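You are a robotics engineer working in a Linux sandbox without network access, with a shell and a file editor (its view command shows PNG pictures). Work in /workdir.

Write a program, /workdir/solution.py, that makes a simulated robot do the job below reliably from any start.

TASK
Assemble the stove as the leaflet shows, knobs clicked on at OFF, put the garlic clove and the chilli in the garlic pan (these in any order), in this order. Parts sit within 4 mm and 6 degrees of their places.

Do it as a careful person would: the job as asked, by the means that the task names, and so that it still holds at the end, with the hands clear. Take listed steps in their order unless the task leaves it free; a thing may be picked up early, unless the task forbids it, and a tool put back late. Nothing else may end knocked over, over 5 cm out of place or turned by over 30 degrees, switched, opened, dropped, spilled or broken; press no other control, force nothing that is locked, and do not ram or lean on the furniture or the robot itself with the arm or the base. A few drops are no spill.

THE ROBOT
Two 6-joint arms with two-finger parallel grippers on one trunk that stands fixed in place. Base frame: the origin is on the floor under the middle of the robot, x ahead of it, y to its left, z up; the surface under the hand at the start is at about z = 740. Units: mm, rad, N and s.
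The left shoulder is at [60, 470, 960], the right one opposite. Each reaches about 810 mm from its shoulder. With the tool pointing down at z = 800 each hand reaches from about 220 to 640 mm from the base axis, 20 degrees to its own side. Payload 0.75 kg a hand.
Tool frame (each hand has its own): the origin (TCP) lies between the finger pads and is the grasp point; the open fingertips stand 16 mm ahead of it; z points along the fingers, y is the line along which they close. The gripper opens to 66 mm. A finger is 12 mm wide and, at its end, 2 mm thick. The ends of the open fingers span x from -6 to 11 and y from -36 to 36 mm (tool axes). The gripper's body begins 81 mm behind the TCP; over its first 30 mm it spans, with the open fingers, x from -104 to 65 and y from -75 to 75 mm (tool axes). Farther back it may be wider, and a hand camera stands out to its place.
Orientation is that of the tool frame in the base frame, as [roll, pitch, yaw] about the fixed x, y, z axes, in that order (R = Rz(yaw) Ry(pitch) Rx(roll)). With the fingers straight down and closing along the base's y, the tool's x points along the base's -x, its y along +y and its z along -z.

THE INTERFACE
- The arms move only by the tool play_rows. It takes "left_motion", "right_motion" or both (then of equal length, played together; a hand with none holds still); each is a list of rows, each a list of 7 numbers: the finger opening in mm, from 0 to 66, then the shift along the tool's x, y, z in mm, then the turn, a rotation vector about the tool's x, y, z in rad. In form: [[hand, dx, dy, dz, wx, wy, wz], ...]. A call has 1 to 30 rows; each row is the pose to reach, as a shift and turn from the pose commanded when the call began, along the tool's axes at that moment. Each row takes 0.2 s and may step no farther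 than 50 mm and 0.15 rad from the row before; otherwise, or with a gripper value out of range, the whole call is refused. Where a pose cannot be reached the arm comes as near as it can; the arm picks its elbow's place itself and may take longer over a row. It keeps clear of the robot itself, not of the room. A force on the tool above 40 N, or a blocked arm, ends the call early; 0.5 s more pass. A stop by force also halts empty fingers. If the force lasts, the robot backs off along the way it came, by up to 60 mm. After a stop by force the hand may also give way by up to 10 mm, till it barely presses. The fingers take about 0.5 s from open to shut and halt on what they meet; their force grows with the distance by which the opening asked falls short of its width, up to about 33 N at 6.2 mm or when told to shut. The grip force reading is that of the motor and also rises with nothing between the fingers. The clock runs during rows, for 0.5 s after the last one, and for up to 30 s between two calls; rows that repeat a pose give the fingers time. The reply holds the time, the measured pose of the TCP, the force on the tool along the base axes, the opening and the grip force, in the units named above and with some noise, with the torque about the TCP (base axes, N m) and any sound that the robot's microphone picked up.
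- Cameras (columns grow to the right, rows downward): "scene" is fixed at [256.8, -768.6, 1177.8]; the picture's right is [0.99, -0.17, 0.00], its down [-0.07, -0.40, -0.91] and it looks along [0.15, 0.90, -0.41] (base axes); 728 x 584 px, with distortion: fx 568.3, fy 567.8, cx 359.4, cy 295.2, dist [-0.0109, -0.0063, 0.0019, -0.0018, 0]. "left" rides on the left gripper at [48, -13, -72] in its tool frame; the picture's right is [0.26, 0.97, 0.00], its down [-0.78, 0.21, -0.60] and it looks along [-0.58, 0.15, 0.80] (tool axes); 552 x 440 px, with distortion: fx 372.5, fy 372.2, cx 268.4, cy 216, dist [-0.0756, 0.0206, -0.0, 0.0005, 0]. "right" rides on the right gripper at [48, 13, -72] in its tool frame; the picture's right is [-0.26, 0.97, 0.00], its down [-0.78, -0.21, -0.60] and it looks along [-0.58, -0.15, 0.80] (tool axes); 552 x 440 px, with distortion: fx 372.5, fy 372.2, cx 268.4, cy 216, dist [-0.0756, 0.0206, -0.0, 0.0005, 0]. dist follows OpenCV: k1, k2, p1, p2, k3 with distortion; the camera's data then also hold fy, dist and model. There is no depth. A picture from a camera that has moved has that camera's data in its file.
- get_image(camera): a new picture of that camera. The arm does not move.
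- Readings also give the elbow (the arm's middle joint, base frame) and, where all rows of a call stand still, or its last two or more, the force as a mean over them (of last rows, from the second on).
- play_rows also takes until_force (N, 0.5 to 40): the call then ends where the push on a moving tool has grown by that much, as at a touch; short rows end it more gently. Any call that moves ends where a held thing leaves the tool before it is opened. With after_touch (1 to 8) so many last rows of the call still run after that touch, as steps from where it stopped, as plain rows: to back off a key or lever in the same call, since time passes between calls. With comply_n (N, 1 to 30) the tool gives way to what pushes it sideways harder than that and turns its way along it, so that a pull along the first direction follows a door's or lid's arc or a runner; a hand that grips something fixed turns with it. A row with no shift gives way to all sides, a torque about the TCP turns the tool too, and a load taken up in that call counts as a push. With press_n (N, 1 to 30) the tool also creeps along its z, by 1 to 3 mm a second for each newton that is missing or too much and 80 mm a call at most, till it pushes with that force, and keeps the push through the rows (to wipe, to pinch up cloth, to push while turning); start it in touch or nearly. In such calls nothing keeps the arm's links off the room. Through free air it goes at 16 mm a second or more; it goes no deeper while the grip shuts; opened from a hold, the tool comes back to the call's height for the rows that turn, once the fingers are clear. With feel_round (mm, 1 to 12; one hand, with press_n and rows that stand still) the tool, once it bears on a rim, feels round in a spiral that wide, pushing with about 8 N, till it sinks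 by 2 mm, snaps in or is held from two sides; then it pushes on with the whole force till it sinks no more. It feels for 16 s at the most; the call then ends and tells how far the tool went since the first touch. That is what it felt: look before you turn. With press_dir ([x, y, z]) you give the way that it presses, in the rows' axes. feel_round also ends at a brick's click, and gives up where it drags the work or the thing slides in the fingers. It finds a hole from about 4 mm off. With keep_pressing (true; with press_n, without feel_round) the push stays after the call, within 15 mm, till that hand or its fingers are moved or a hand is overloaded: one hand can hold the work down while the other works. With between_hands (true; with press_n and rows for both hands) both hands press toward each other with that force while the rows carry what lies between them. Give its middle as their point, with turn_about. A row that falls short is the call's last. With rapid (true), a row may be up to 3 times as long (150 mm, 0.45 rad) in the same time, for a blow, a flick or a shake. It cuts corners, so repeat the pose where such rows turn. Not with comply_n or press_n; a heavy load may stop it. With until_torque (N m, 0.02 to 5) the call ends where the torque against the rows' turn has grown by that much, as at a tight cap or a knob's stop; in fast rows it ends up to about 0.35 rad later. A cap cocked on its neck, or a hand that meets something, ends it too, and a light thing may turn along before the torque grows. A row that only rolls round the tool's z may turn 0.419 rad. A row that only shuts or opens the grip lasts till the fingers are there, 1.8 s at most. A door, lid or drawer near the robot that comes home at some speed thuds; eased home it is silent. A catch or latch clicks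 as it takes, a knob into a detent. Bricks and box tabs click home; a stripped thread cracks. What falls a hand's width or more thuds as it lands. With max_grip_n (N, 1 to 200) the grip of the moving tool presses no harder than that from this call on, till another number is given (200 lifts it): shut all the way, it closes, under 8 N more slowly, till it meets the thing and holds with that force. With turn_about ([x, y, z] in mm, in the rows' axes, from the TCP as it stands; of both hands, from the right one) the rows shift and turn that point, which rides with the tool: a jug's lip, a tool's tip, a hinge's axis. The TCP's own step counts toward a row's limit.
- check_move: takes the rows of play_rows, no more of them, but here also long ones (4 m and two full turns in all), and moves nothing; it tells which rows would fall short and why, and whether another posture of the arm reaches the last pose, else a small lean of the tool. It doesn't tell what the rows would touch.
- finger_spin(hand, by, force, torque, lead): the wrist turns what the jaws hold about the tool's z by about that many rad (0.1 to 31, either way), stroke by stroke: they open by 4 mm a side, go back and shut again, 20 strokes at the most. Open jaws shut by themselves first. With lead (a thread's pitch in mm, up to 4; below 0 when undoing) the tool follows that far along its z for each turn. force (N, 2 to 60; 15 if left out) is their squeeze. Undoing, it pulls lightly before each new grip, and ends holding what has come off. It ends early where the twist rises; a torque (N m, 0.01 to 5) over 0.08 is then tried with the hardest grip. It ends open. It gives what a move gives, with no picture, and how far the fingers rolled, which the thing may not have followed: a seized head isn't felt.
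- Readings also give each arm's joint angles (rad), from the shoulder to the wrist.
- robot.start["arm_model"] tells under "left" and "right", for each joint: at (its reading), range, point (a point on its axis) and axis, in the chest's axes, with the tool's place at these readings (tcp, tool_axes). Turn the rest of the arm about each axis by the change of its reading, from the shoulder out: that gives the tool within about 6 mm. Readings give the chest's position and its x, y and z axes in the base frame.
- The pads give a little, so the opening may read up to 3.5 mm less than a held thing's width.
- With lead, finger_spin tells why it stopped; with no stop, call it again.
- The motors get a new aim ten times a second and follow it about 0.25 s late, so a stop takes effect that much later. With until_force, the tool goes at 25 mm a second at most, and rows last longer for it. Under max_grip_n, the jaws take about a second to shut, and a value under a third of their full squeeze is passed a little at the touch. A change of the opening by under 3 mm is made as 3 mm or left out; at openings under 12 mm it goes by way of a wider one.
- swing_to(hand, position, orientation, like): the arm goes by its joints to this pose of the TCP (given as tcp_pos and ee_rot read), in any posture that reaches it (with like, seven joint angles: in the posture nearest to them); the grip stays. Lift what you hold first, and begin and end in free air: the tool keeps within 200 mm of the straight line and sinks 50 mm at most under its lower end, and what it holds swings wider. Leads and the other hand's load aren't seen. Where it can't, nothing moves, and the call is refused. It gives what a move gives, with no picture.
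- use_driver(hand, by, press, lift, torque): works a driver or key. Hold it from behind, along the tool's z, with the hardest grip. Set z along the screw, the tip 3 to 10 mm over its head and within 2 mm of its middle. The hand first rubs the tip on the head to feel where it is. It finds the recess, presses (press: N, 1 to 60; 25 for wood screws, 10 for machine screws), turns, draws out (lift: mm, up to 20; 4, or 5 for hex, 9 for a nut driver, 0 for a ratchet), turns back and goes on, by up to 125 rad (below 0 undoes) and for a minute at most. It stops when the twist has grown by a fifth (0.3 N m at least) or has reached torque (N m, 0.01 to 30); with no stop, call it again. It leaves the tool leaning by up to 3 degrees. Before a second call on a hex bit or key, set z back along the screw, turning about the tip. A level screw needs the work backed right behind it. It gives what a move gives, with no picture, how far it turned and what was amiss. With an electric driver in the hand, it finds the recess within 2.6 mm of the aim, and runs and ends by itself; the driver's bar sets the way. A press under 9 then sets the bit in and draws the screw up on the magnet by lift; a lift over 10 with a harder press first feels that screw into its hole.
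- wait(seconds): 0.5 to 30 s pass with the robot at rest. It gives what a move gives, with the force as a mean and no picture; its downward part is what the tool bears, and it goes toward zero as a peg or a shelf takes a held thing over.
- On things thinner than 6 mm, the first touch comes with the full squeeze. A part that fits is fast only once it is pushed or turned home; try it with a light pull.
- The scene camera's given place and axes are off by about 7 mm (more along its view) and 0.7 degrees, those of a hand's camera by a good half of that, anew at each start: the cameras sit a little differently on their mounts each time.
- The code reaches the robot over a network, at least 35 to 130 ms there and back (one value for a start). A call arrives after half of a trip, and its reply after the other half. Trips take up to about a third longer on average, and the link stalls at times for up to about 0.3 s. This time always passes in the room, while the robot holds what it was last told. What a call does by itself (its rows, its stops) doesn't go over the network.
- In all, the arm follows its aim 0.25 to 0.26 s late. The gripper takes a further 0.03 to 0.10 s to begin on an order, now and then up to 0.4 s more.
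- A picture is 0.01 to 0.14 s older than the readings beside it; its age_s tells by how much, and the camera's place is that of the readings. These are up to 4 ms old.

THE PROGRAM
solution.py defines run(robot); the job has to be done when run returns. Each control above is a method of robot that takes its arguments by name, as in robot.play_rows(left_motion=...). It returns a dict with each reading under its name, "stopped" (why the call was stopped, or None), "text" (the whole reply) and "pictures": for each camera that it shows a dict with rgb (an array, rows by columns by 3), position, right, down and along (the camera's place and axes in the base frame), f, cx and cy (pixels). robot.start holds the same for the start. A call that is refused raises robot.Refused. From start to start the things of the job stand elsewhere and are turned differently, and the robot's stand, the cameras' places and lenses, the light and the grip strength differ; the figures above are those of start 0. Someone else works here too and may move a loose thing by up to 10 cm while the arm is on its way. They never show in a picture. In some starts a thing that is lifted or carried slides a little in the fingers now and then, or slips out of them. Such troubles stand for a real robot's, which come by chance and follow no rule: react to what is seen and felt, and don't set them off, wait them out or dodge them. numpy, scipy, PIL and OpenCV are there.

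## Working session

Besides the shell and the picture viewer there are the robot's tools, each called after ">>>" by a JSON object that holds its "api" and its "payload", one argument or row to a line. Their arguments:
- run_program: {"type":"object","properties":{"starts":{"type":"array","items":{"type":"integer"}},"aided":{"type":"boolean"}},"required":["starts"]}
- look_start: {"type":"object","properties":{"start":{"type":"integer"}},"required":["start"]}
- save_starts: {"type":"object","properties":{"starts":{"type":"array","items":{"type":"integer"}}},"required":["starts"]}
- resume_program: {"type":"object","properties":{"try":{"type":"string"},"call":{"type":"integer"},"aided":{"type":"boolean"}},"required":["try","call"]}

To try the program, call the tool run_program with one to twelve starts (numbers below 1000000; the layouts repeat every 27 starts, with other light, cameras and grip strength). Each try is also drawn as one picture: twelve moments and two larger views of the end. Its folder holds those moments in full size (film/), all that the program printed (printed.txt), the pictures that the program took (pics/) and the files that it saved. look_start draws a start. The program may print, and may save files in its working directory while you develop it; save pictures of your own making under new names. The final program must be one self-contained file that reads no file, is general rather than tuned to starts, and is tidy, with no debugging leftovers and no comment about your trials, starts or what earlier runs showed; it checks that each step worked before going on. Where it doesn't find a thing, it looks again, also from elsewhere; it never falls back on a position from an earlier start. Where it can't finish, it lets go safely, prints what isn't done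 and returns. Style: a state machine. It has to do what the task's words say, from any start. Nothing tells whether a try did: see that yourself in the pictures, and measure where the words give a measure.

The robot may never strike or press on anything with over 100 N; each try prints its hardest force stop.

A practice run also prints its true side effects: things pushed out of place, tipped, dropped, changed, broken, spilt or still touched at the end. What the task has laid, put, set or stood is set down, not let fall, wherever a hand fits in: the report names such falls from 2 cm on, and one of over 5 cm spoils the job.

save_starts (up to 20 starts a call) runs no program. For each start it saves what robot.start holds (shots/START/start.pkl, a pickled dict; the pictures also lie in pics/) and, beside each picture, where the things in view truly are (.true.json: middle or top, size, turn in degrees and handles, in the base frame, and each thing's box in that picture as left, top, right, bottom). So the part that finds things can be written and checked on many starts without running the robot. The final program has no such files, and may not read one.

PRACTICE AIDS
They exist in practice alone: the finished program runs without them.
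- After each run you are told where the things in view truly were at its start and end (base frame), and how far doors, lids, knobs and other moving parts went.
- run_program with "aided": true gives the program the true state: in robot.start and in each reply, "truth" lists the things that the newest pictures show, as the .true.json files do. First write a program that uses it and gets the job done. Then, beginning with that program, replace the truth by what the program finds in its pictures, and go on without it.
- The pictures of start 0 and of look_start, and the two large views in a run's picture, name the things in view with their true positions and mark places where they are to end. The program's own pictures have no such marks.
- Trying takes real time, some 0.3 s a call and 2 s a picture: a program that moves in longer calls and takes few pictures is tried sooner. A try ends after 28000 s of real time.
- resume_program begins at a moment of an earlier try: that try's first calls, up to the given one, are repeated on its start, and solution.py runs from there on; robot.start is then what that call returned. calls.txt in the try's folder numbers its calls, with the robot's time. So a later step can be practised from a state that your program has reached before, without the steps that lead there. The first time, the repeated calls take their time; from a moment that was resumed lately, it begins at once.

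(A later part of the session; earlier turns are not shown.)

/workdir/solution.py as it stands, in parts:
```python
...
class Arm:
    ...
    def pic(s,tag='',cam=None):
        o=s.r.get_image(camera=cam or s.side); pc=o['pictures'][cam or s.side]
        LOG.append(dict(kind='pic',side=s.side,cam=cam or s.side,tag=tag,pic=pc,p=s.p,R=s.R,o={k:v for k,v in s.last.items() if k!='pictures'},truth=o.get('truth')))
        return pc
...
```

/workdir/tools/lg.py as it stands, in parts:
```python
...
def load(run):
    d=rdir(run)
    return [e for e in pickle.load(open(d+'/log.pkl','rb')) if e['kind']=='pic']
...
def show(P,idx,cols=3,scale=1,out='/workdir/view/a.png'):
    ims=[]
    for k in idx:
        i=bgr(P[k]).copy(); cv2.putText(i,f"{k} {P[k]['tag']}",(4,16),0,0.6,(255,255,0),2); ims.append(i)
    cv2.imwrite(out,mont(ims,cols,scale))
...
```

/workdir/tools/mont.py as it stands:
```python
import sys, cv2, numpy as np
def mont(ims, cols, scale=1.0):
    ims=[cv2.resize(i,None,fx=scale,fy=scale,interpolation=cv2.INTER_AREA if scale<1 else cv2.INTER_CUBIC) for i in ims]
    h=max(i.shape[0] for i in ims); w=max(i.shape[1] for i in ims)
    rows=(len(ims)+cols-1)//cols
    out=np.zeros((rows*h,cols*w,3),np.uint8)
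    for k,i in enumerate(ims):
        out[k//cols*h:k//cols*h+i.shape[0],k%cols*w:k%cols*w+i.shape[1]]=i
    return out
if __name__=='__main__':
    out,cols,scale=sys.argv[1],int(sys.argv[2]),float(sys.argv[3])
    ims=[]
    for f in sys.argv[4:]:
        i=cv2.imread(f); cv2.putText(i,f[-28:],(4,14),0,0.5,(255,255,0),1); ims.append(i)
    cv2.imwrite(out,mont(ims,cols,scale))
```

View /workdir/view/a.png

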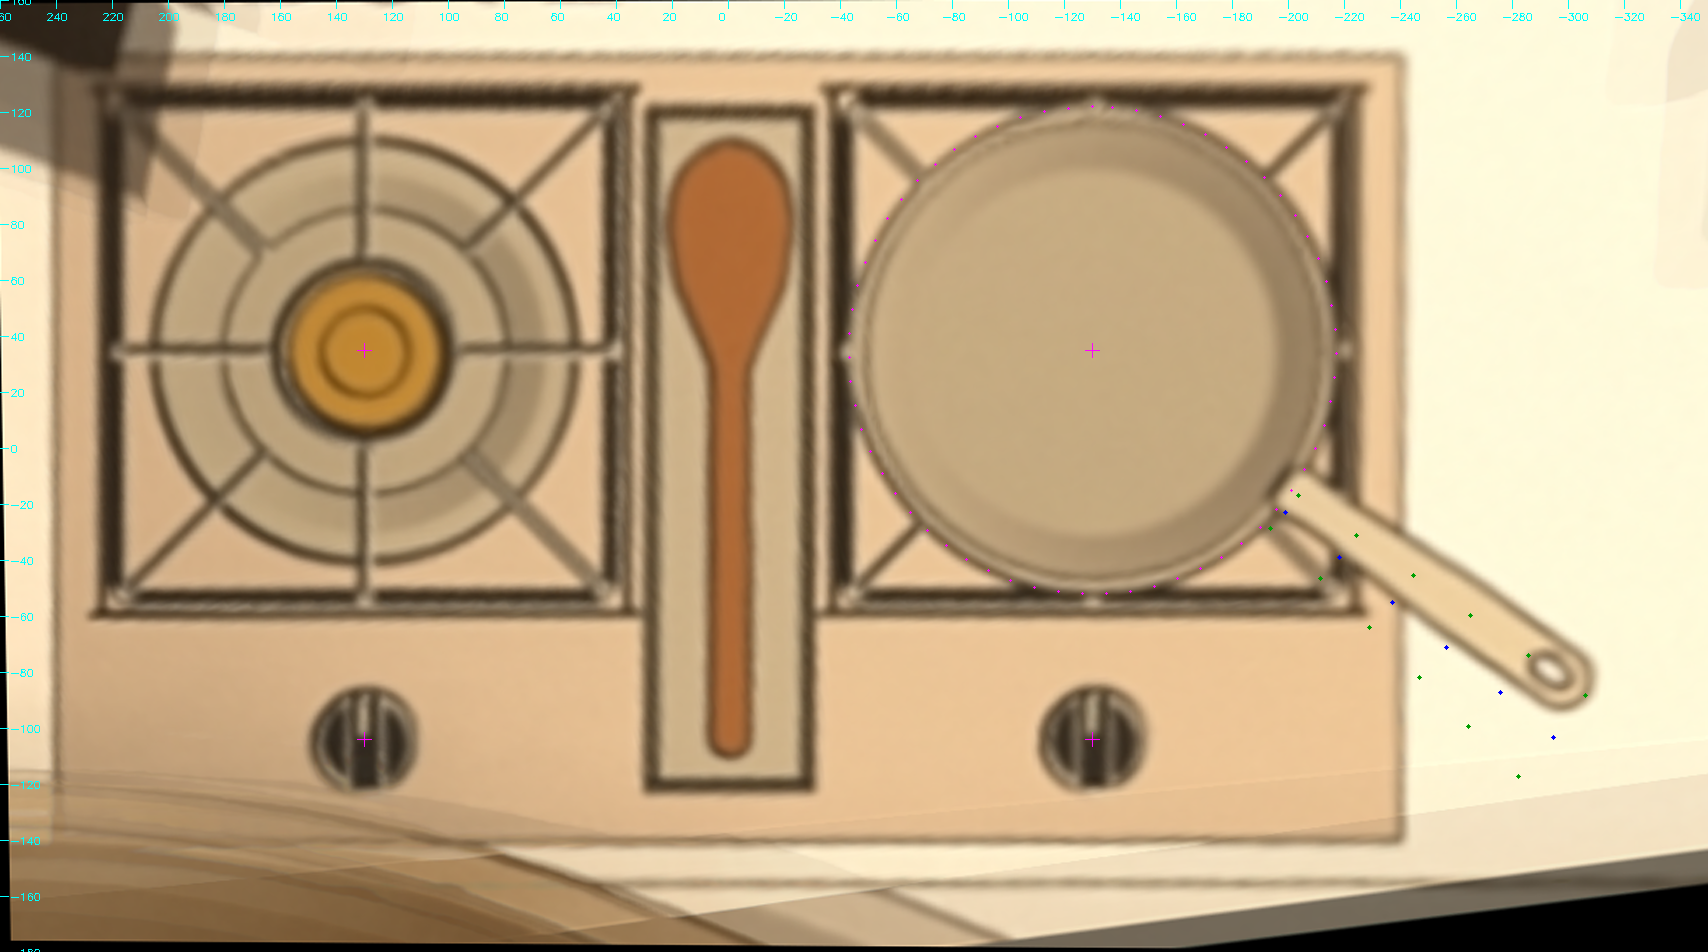

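```bash
cd /workdir
mkdir -p src; cat > src/a_geometry.py <<'E'
"""Assembles the two-burner table stove as its leaflet shows and puts garlic and chilli in the pan.

Units are mm and rad; poses are 4 x 4 matrices in the base frame unless named otherwise.
"""
import itertools

import cv2
import numpy as np
from scipy.optimize import least_squares
from scipy.spatial.transform import Rotation


# ---------------------------------------------------------------- geometry

def shift(x=0.0, y=0.0, z=0.0):
    pose = np.eye(4)
    pose[:3, 3] = x, y, z
    return pose


def turn(x=0.0, y=0.0, z=0.0):
    pose = np.eye(4)
    pose[:3, :3] = cv2.Rodrigues(np.array([x, y, z], float))[0]
    return pose


def from_vector(vector):
    """Pose from three shifts and a rotation vector."""
    pose = turn(*vector[3:])
    pose[:3, 3] = vector[:3]
    return pose


def to_vector(pose):
    return np.r_[pose[:3, 3], Rotation.from_matrix(pose[:3, :3]).as_rotvec()]


def inverse(pose):
    back = np.eye(4)
    back[:3, :3] = pose[:3, :3].T
    back[:3, 3] = -pose[:3, :3].T @ pose[:3, 3]
    return back


def apply(pose, points):
    return np.asarray(points, float) @ pose[:3, :3].T + pose[:3, 3]


def moved(pose, offset):
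    """The pose shifted along the base axes."""
    return shift(*offset) @ pose


def blend(start, end, part):
    step = to_vector(inverse(start) @ end)
    return start @ from_vector(step * part)


def heading(pose):
    return np.arctan2(pose[1, 0], pose[0, 0])


def lean(pose):
    """Angle between a thing's own z axis and the vertical."""
    return np.arccos(np.clip(pose[2, 2], -1, 1))


def upright(x, y, z, yaw=0.0):
    return shift(x, y, z) @ turn(z=yaw)


def wrap(angle, period=2 * np.pi):
    return (angle + period / 2) % period - period / 2


def unit(vectors):
    return vectors / (np.linalg.norm(vectors, axis=-1, keepdims=True) + 1e-9)


DOWN = np.diag([-1.0, 1.0, -1.0, 1.0])


# ---------------------------------------------------------------- arm kinematics

UPPER_ARM = np.array([60.0, 0.0, 300.0])
FOREARM = 300.0
HAND = 199.8
FLANGE = turn(y=np.pi / 2)
JOINT_LOW = np.array([-2.9, -1.7, 0.40, -2.9, -1.7, -2.95])
JOINT_HIGH = np.array([2.9, 1.15, 2.95, 2.9, 2.08, 2.95])


def shoulder(mirror):
    return np.array([60.0, -470.0 * mirror, 960.0])


def forward(mirror, joints):
    """Tool pose at these joint angles; mirror is 1 for the right arm and -1 for the left."""
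    return (shift(*shoulder(mirror)) @ turn(z=mirror * joints[0]) @ turn(y=joints[1]) @ shift(*UPPER_ARM)
            @ turn(y=joints[2] - np.pi / 2) @ shift(FOREARM) @ turn(x=mirror * joints[3])
            @ turn(y=joints[4]) @ turn(x=mirror * joints[5]) @ shift(HAND) @ FLANGE)


def backward(mirror, pose):
    """Joint angles for a tool pose with the elbow up; the arm is stretched if the pose is too far."""
    wrist = pose[:3, 3] - HAND * pose[:3, 2] - shoulder(mirror)
    bearing = np.arctan2(wrist[1], wrist[0])
    upper = np.linalg.norm(UPPER_ARM)
    crank = np.arctan2(UPPER_ARM[0], UPPER_ARM[2])
    bend = np.arccos(np.clip((wrist @ wrist - upper ** 2 - FOREARM ** 2) / (2 * upper * FOREARM), -1, 1))
    rise = (np.arctan2(wrist[2], np.hypot(wrist[0], wrist[1]))
            + np.arctan2(FOREARM * np.sin(bend), upper + FOREARM * np.cos(bend)))
    rest = (turn(z=bearing) @ turn(y=bend - rise)).T[:3, :3] @ pose[:3, :3] @ FLANGE[:3, :3].T
    return np.array([mirror * bearing, np.pi / 2 - rise - crank, bend + crank,
                     mirror * np.arctan2(rest[1, 0], -rest[2, 0]), np.arccos(np.clip(rest[0, 0], -1, 1)),
                     mirror * np.arctan2(rest[0, 1], rest[0, 2])])


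def within_limits(joints):
    return bool(np.all(joints > JOINT_LOW) and np.all(joints < JOINT_HIGH) and joints[4] > 0.2)
E
cat > src/b_vision.py <<'E'


# ---------------------------------------------------------------- edge models and their fit to pictures

ANY, LIGHT, DARK, LINE = 0, 1, -1, 2


class Edges:
    """Points on a thing's edges, in its own frame.

    Each has a direction, a kind (the side to its left as seen from above is LIGHT, DARK or ANY, or the
    edge is a thin dark LINE) and the normal of a face that has to be turned to the camera for it to show.
    """

    def __init__(self, points, directions, kinds, faces):
        self.points, self.directions = np.asarray(points, float), np.asarray(directions, float)
        self.kinds = np.broadcast_to(kinds, len(self.points)).copy()
        self.faces = np.broadcast_to(np.asarray(faces, float), self.points.shape).copy()

    def __add__(self, other):
        return Edges(*(np.concatenate([mine, theirs]) for mine, theirs in zip(self.arrays(), other.arrays())))

    def __getitem__(self, chosen):
        return Edges(*(array[chosen] for array in self.arrays()))

    def arrays(self):
        return self.points, self.directions, self.kinds, self.faces

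    def at(self, pose):
        axes = pose[:3, :3].T
        return Edges(apply(pose, self.points), self.directions @ axes, self.kinds, self.faces @ axes)


def joined(pieces):
    pieces = list(pieces)
    return sum(pieces[1:], pieces[0])


def path(corners, z=None, kind=ANY, step=4.0, face=(0, 0, 1), closed=False):
    corners = np.array(corners, float)
    if z is not None:
        corners = np.c_[corners, np.full(len(corners), z)]
    if closed:
        corners = np.r_[corners, corners[:1]]
    pieces = []
    for start, end in zip(corners, corners[1:]):
        count = max(1, round(np.linalg.norm(end - start) / step))
        parts = (np.arange(count)[:, None] + 0.5) / count
        pieces.append(Edges(start + (end - start) * parts, np.tile(unit(end - start), (count, 1)), kind, face))
    return joined(pieces)


def ring(radius, z, kind=ANY, outward=0.0, up=1.0, count=48):
    """A level circle, inside to the left; outward and up give the face that it belongs to."""
    angles = np.arange(count) * 2 * np.pi / count
    radial = np.c_[np.cos(angles), np.sin(angles), np.zeros(count)]
    return Edges(radial * radius + [0, 0, z], np.cross([0, 0, 1], radial), kind, radial * outward + [0, 0, up])


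class Match:
    """A fitted pose with its information matrix, the share of the model in view and the share of that found."""

    def __init__(self, pose, information, seen, found):
        self.pose, self.information, self.seen, self.found = pose, information, seen, found


class View:
    """One picture and the pose of the camera that took it."""

    def __init__(self, picture, pose):
        self.pose = pose
        self.rgb = cv2.GaussianBlur(picture["rgb"].astype(np.float32), (0, 0), 0.8)
        self.tones = np.log(self.rgb + 25)
        self.lens = np.array([[picture["f"], 0, picture["cx"]], [0, picture["fy"], picture["cy"]], [0, 0, 1]])
        self.distortion = np.array(picture["dist"], float)
        self.clear = np.zeros(self.rgb.shape[:2], np.float32)
        self.clear[2:-2, 2:-2] = 1

    def project(self, points):
        local = apply(inverse(self.pose), points)
        depth = np.maximum(local[..., 2], 1.0)
        x, y = local[..., 0] / depth, local[..., 1] / depth
        k1, k2, p1, p2 = self.distortion[:4]
        square = np.minimum(x * x + y * y, 1.6)
        gain = 1 + k1 * square + k2 * square * square
        bent = np.stack([x * gain + 2 * p1 * x * y + p2 * (square + 2 * x * x),
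                         y * gain + p1 * (square + 2 * y * y) + 2 * p2 * x * y], -1)
        pixels = np.clip(bent * np.diag(self.lens)[:2] + self.lens[:2, 2], -9999, 9999)
        return np.where(local[..., 2:] > 1, pixels, -9999)

    @staticmethod
    def sample(image, pixels):
        grid = pixels.astype(np.float32).reshape(len(pixels), -1, 2)
        values = cv2.remap(image, grid, None, cv2.INTER_LINEAR, borderMode=cv2.BORDER_REPLICATE)
        return values.reshape(pixels.shape[:-1] + image.shape[2:])

    def shows(self, points):
        return self.sample(self.clear, self.project(points)) > 0.99

    def colours(self, points):
        """Colours at those of the points that are in view."""
        return self.sample(self.rgb, self.project(points))[self.shows(points)]

    def hide(self, points, margin=4):
        """Leaves out the part of the picture behind the hull of these points."""
        points = points[apply(inverse(self.pose), points)[:, 2] > 5]
        if len(points) >= 3:
            hull = cv2.convexHull(self.project(points).round().astype(np.int32))
            cv2.fillConvexPoly(self.clear, hull, 0)
            cv2.polylines(self.clear, [hull], True, 0, 2 * margin)

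    def trace(self, edges, reach):
        """Seeks each edge point across its direction: pixels, normals, which are in view, which are found."""
        pixels = self.project(edges.points)
        along = unit(self.project(edges.points + 0.5 * edges.directions) - pixels)
        normals = np.c_[along[:, 1], -along[:, 0]]
        steps = np.arange(-reach - 2.5, reach + 2.6, 0.5)
        line = pixels[:, None] + normals[:, None] * steps[:, None]
        profile = sum(self.sample(self.tones, line + aside * along[:, None]) for aside in (-1.2, 0, 1.2)) / 3
        slope = profile[:, 5:-3] - profile[:, 3:-5]
        hollow = (profile[:, 8:] + profile[:, :-8] - 2 * profile[:, 4:-4]).mean(2) / 2
        kinds = edges.kinds[:, None]
        strength = np.select([kinds == ANY, kinds == LINE], [np.sqrt((slope ** 2).mean(2)), hollow],
                             slope.mean(2) * kinds)
        steps, clear = steps[4:-4], self.sample(self.clear, line[:, 4:-4]) > 0.99
        peaks = np.zeros(strength.shape, bool)
        peaks[:, 1:-1] = (strength[:, 1:-1] >= strength[:, 2:]) & (strength[:, 1:-1] > strength[:, :-2])
        merit = np.where(peaks & clear & (strength > 0.025),
                         np.sqrt(np.abs(strength)) * np.exp(-0.5 * (steps / reach) ** 2), 0)
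        rows, best = np.arange(len(pixels)), np.clip(merit.argmax(1), 1, len(steps) - 2)
        before, top, after = (strength[rows, best + k] for k in (-1, 0, 1))
        offsets = steps[best] + np.clip(0.25 * (before - after) / np.minimum(before - 2 * top + after, -1e-9), -0.5, 0.5)
        facing = (unit(self.pose[:3, 3] - edges.points) * unit(edges.faces)).sum(1) > 0.1
        seen = facing & clear[:, len(steps) // 2]
        return pixels + normals * offsets[:, None], normals, seen, seen & (merit[rows, best] > 0)

    def fit(self, edges, pose, spread, reaches=(8, 5, 3, 2)):
        """Refines a thing's pose; spread is how far it may be off, as three shifts and three turns of its own."""
        prior = np.diag(1 / np.square(spread, dtype=float))
        change = np.zeros(6)
        for reach in reaches:
            pixels, normals, seen, found = self.trace(edges.at(pose @ from_vector(change)), reach)

            def misses(vector):
                return ((self.project(apply(pose @ from_vector(vector), edges.points)) - pixels) * normals).sum(1)

            for scale in (reach, reach / 2, reach / 3, reach / 3):
                miss = misses(change)
                slopes = np.stack([(misses(change + 1e-4 * axis) - miss) / 1e-4 for axis in np.eye(6)], 1)
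                weights = found / (1 + (miss / scale) ** 2) ** 2 / (0.4 + reach / 4) ** 2
                information = slopes.T @ (slopes * weights[:, None])
                change = change - np.linalg.solve(information + prior, slopes.T @ (weights * miss) + prior @ change)
        close = found & (np.abs(misses(change)) < 1.2)
        return Match(pose @ from_vector(change), information, seen.mean(), close.sum() / max(seen.sum(), 1))

    def plan(self, centre, z, radius, cell):
        """Pixels of a level square as seen from above; rows run along x and columns along y."""
        steps = np.arange(-round(radius / cell), round(radius / cell) + 1) * cell
        return self.project(np.stack(np.broadcast_arrays(centre[0] + steps[:, None], centre[1] + steps, z), -1))

    def edge_fields(self, centre, z, radius, cell):
        """For such a square: where it is in view, its edges by doubled angle, and its light-to-dark steps."""
        pixels = self.plan(centre, z, radius, cell)
        clear = cv2.erode((self.sample(self.clear, pixels) > 0.99).astype(np.float32), np.ones((3, 3)))
        tones = cv2.GaussianBlur(self.sample(self.tones, pixels), (0, 0), 0.7)
        dx, dy = np.gradient(tones, axis=(0, 1))
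        gain = clear / ((dx * dx + dy * dy).mean(2) + 0.03 ** 2)
        fields = [(dx * dx - dy * dy).mean(2) * gain, (2 * dx * dy).mean(2) * gain]
        fields += [slope.mean(2) * np.sqrt(gain) for slope in (dx, dy)]
        return [clear] + [cv2.GaussianBlur(field, (0, 0), 0.7) for field in fields]

    def search(self, edges, centre, radius, yaws, cell, count=6):
        """The likeliest upright poses, within radius of centre, of a thing standing at the height of centre."""
        edges = edges[(edges.faces[:, 2] > 0.99) & (edges.kinds != LINE)]
        border = int(np.linalg.norm(edges.points[:, :2], axis=1).max() / cell) + 2
        half = max(1, round(radius / cell))
        size = 2 * half + 1
        levels = np.round(edges.points[:, 2] / 2) * 2
        fields = {level: self.edge_fields(centre, centre[2] + level, (half + border) * cell, cell)
                  for level in set(levels)}
        scores = np.zeros((len(yaws), size, size), np.float32)
        for score, yaw in zip(scores, yaws):
            turned = edges.at(turn(z=yaw))
            seen = np.zeros_like(score)
            corners = np.round(turned.points[:, :2] / cell).astype(int) + border
            for (row, column), (ny, nx, _), kind, level in zip(corners, (turned.directions * [1, -1, 0]).tolist(),
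                                                                edges.kinds.tolist(), levels):
                clear, cosine, sine, dx, dy = (field[row:row + size, column:column + size] for field in fields[level])
                if kind == ANY:
                    score += (nx * nx - ny * ny) * cosine + 2 * nx * ny * sine
                else:
                    score += kind * nx * dx + kind * ny * dy
                seen += clear
            score /= np.maximum(seen, 0.7 * len(corners))
        poses = []
        apart = max(2, border // 4)
        for _ in range(count):
            k, row, column = np.unravel_index(scores.argmax(), scores.shape)
            if scores[k, row, column] < 0.15:
                break
            poses.append(upright(centre[0] + (row - half) * cell, centre[1] + (column - half) * cell, centre[2], yaws[k]))
            alike = np.abs(wrap(np.array(yaws) - yaws[k])) < 0.5
            scores[alike, max(0, row - apart):row + apart + 1, max(0, column - apart):column + apart + 1] = 0
        return poses
E
cat > tools/core.py <<'E'
import glob,pickle,sys
for _f in sorted(glob.glob('/workdir/src/[a-y]_*.py')): exec(compile(open(_f).read(),_f,'exec'))
np.set_printoptions(precision=2, suppress=True, linewidth=200)
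sys.path.insert(0,'/workdir/tools')
from mont import mont
def given(pic):
    T=shift(*pic['position']); T[:3,:3]=Rotation.from_matrix(np.array([pic['right'],pic['down'],pic['along']]).T).as_matrix(); return T
def camT(c):
    T=shift(*c.p); T[:3,:3]=c.R; return T
def overlay(v,edges,T,size=None,pad=10,reach=2,flip=True):
    E=edges.at(T); px,n,seen,found=v.trace(E,reach); uv=v.project(E.points); good=found&(np.linalg.norm(px-uv,axis=1)<1.2)
    im=v.rgb[...,::-1].astype(np.uint8).copy(); im[v.clear<0.5]=im[v.clear<0.5]//2+np.uint8([50,0,0]); lo=np.zeros(2); k=1
    if size and seen.any():
        lo=uv[seen].min(0)-pad; k=size/(uv[seen].max(0)+pad-lo).max()
        im=cv2.warpAffine(im,np.array([[k,0,-lo[0]*k],[0,k,-lo[1]*k]]),(size,size),flags=cv2.INTER_CUBIC)
    for p,g in zip((uv[seen]-lo)*k,good[seen]): cv2.circle(im,tuple(p.round().astype(int).tolist()),1,(0,255,0) if g else (255,0,255),-1)
    return np.ascontiguousarray(im[::-1,::-1]) if flip else im
E
cat > tools/fingers.py <<'E'
from core import *
MN={'left':np.array([48.5,-12.65,-72.95,-0.5439,-0.4186,1.2643]),'right':np.array([48.4,12.65,-72.25,-0.4483,-0.5823,1.7593])}
V=[]
for st in range(27):
    o=pickle.load(open(f'/workdir/shots/{st}/start.pkl','rb'))
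    for s in MN: V.append((s,View(o['pictures'][s],from_vector(MN[s]))))
def tri(a,b):
    v=V[0][1]; f=lambda p: np.r_[v.project(np.array([p[0],-p[1],p[2]]))-a,v.project(p)-b]
    s=least_squares(f,[0,33,10.]); print(s.x,s.fun); return s.x
A=tri((144,115),(394,174)); B=tri((144,143),(378,203))
def model(m,g=66):
    A,B,C,D=m.reshape(4,3); out=[]
    for s in (1,-1):
        k=np.array([1,s,1]); e=joined([path([C*k,A*k],step=np.linalg.norm(C-A)/14,kind=s,face=(0,-s,-1)),path([A*k,B*k],step=np.linalg.norm(B-A)/8,kind=s,face=(0,-s,-1)),path([B*k,D*k],step=np.linalg.norm(B-D)/20,kind=s,face=(0,-s,-1))]); out.append(e)
    return joined(out)
m=np.r_[A,B,A+[9,12,-28],B+[-15,0,-45]]; X=np.zeros((len(V),6)); sp=[3,3,3,.007,.007,.007]
for it in range(5):
    E=model(m); obs=[]
    if it==0:
        v=V[0][1]; 
        if v.trace(E,10)[3].mean()<v.trace(Edges(E.points,E.directions,-E.kinds,E.faces),10)[3].mean(): print('flip sign')
    for i,(s,v) in enumerate(V):
        r=v.fit(E,np.eye(4),sp,(30,20,12,6,4) if it<2 else (25,15,8,4,2)); X[i]=to_vector(r.pose); obs.append((r,)+v.trace(E.at(r.pose),10 if it<2 else 3))
    def f(y):
        P=model(y).points
        return np.r_[np.concatenate([((v.project(apply(r.pose,P))-px)*n).sum(1)[fo] for (s,v),(r,px,n,se,fo) in zip(V,obs)]),(y-m)/0.5]
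    s=least_squares(f,m,loss='cauchy',f_scale=1 if it<2 else 0.4); m=s.x
    mu=np.median(X,0); print(m.reshape(4,3).round(1).tolist(),np.median(np.abs(s.fun)).round(2),'found',np.percentile([o[0].found for o in obs],[5,50]),'mean',np.median(X[::2],0)[:3],np.median(X[1::2],0)[:3],'sd',X.std(0)*[1,1,1,1e3,1e3,1e3])
    m=(m.reshape(4,3)+[mu[0],0,mu[2]]).ravel()
print(X[:2],X[2:4],X[36:38],X[46:48],sep='\n')
cv2.imwrite('/workdir/view/a.png',mont([overlay(V[i][1],E,obs[i][0].pose,flip=False) for i in (0,1,46)],3))
E
cd tools; python3 fingers.py
```

```text
[ 7.78 33.63 14.86] [ 0.14 -0.62 -0.17  0.68]
[-1.15 33.3  15.19] [-0.65  2.89  0.74 -3.17]
flip sign
[[7.5, 33.6, 15.6], [-2.1, 33.4, 15.1], [16.9, 45.5, -13.2], [-15.2, 32.9, -29.9]] 2.79 found [0.08 0.14] mean [-0.26 -1.32  5.41] [ 1.52 -0.43  2.24] sd [2.73 2.18 3.29 2.33 0.73 2.68]
[[8.2, 33.5, 19.1], [-2.5, 33.5, 18.6], [17.5, 45.3, -9.8], [-14.1, 32.6, -26.5]] 2.64 found [0.07 0.14] mean [-0.74 -1.47  3.91] [ 0.62 -0.65  0.62] sd [2.71 2.14 3.46 1.87 0.84 2.62]
[[8.2, 33.5, 21.2], [-2.8, 33.5, 20.6], [17.5, 45.3, -7.7], [-13.9, 32.5, -24.5]] 0.75 found [0.07 0.14] mean [-0.68 -0.49  3.33] [ 0.68 -0.55  0.75] sd [2.23 1.71 3.24 2.02 0.79 2.58]
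[[8.2, 33.5, 23.4], [-2.9, 33.5, 22.6], [17.6, 45.3, -5.6], [-13.7, 32.5, -22.4]] 0.84 found [0.08 0.15] mean [-0.77 -0.72  2.1 ] [ 0.73 -0.28  0.78] sd [2.31 1.72 2.86 1.63 0.6  2.53]
[[8.2, 33.5, 25.0], [-3.1, 33.5, 24.1], [17.7, 45.2, -4.0], [-13.6, 32.5, -20.8]] 0.83 found [0.07 0.15] mean [-0.24 -0.59  2.05] [-0.49 -0.51  0.67] sd [2.19 1.74 2.52 1.52 0.82 2.69]
[[-2.39 -0.49  2.88  0.    0.    0.  ]
 [-0.49  0.61  0.89 -0.   -0.    0.  ]]
[[-2.28 -2.11 -5.33 -0.   -0.    0.  ]
 [ 3.01  3.96 -0.66 -0.    0.    0.  ]]
[[-4.91 -0.79  0.3   0.   -0.   -0.  ]
 [ 2.87 -0.89 -2.93 -0.   -0.   -0.  ]]
[[ 3.74 -2.79  1.61  0.   -0.    0.  ]
 [-1.36 -2.07  1.26 -0.    0.    0.  ]]
```

View /workdir/view/a.png

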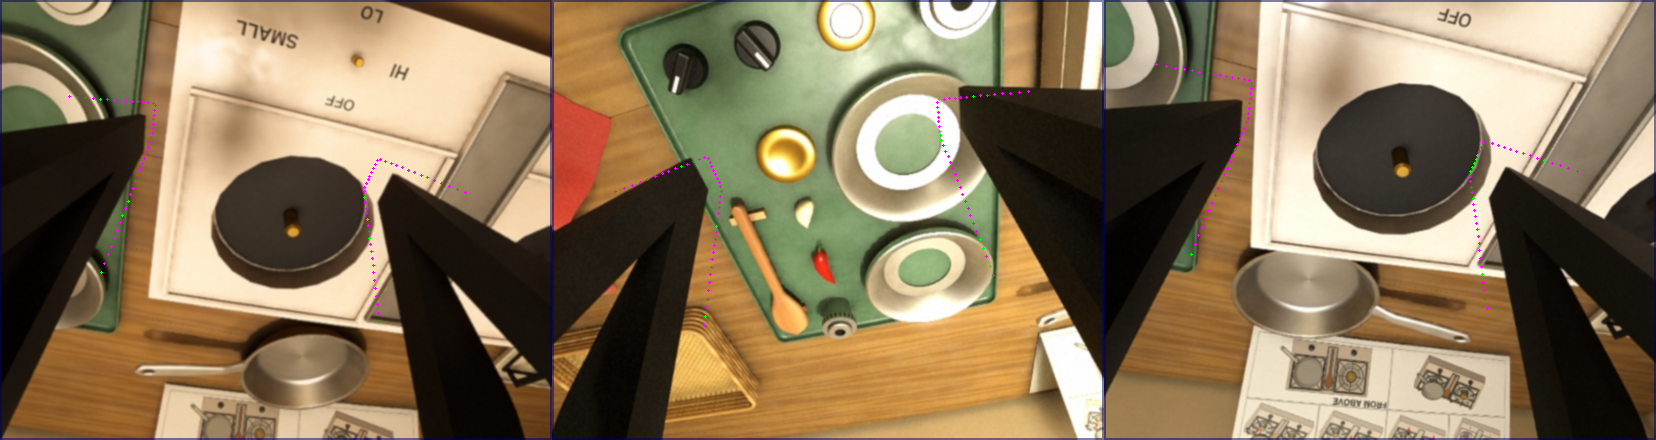

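```bash
cd /workdir && ls -la . src tools view runs | head -120
```

```text
.:
total 60
drwxr-xr-x  9 agent agent 4096 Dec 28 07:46 .
drwxr-xr-x 22 root  root  4096 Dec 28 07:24 ..
-rw-r--r--  1 agent agent 3095 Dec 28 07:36 body.py
-rw-r--r--  1 agent agent 1571 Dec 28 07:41 body1.py
-rw-r--r--  1 agent agent 1947 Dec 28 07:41 body2.py
drwxr-xr-x  2 agent agent 4096 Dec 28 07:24 pics
drwxr-xr-x  9 agent agent 4096 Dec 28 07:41 runs
drwxr-xr-x 29 agent agent 4096 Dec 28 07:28 shots
-rw-r--r--  1 agent agent 7538 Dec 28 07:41 solution.py
drwxr-xr-x  2 agent agent 4096 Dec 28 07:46 src
drwxr-xr-x  3 agent agent 4096 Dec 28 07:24 start0
drwxr-xr-x  2 agent agent 4096 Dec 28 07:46 tools
drwxr-xr-x  2 agent agent 4096 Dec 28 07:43 view

runs:
total 36
drwxr-xr-x 9 agent agent 4096 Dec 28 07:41 .
drwxr-xr-x 9 agent agent 4096 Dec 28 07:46 ..
drwxr-xr-x 4 agent agent 4096 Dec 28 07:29 003_start0
drwxr-xr-x 4 agent agent 4096 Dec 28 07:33 004_start0
drwxr-xr-x 4 agent agent 4096 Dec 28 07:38 005_start0
drwxr-xr-x 4 agent agent 4096 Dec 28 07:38 005_start1
drwxr-xr-x 4 agent agent 4096 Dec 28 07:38 005_start18
drwxr-xr-x 4 agent agent 4096 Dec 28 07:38 005_start23
drwxr-xr-x 4 agent agent 4096 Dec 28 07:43 006_start0

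src:
total 24
drwxr-xr-x 2 agent agent  4096 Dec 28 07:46 .
drwxr-xr-x 9 agent agent  4096 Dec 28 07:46 ..
-rw-r--r-- 1 agent agent  3692 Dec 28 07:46 a_geometry.py
-rw-r--r-- 1 agent agent 10863 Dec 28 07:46 b_vision.py

tools:
total 72
drwxr-xr-x 2 agent agent 4096 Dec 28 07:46 .
drwxr-xr-x 9 agent agent 4096 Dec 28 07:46 ..
-rw-r--r-- 1 agent agent 4020 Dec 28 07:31 base.py
-rw-r--r-- 1 agent agent  398 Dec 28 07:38 c2.py
-rw-r--r-- 1 agent agent 1992 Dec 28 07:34 cam.py
-rw-r--r-- 1 agent agent 3363 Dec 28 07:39 circ.py
-rw-r--r-- 1 agent agent 1158 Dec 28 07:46 core.py
-rw-r--r-- 1 agent agent 2056 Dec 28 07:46 fingers.py
-rw-r--r-- 1 agent agent 2189 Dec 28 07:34 fit.py
-rw-r--r-- 1 agent agent 3695 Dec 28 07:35 jm.py
-rw-r--r-- 1 agent agent 1376 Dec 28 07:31 kin.py
-rw-r--r-- 1 agent agent 1242 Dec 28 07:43 leaf.py
-rw-r--r-- 1 agent agent 2789 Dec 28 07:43 leaf2.py
-rw-r--r-- 1 agent agent  972 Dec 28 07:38 lg.py
-rw-r--r-- 1 agent agent  887 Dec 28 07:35 mnt.py
-rw-r--r-- 1 agent agent  710 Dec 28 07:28 mont.py
-rw-r--r-- 1 agent agent  389 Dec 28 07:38 parts.py
-rw-r--r-- 1 agent agent 2161 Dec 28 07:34 stove_ba.py

view:
total 76488
drwxr-xr-x 2 agent agent     4096 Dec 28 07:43 .
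drwxr-xr-x 9 agent agent     4096 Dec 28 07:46 ..
-rw-r--r-- 1 agent agent   967557 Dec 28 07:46 a.png
-rw-r--r-- 1 agent agent   726838 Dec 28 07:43 b.png
-rw-r--r-- 1 agent agent     2098 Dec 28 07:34 ba.pkl
-rw-r--r-- 1 agent agent 53056696 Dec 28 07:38 s0.pkl
-rw-r--r-- 1 agent agent 23550314 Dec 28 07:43 s6.pkl
```

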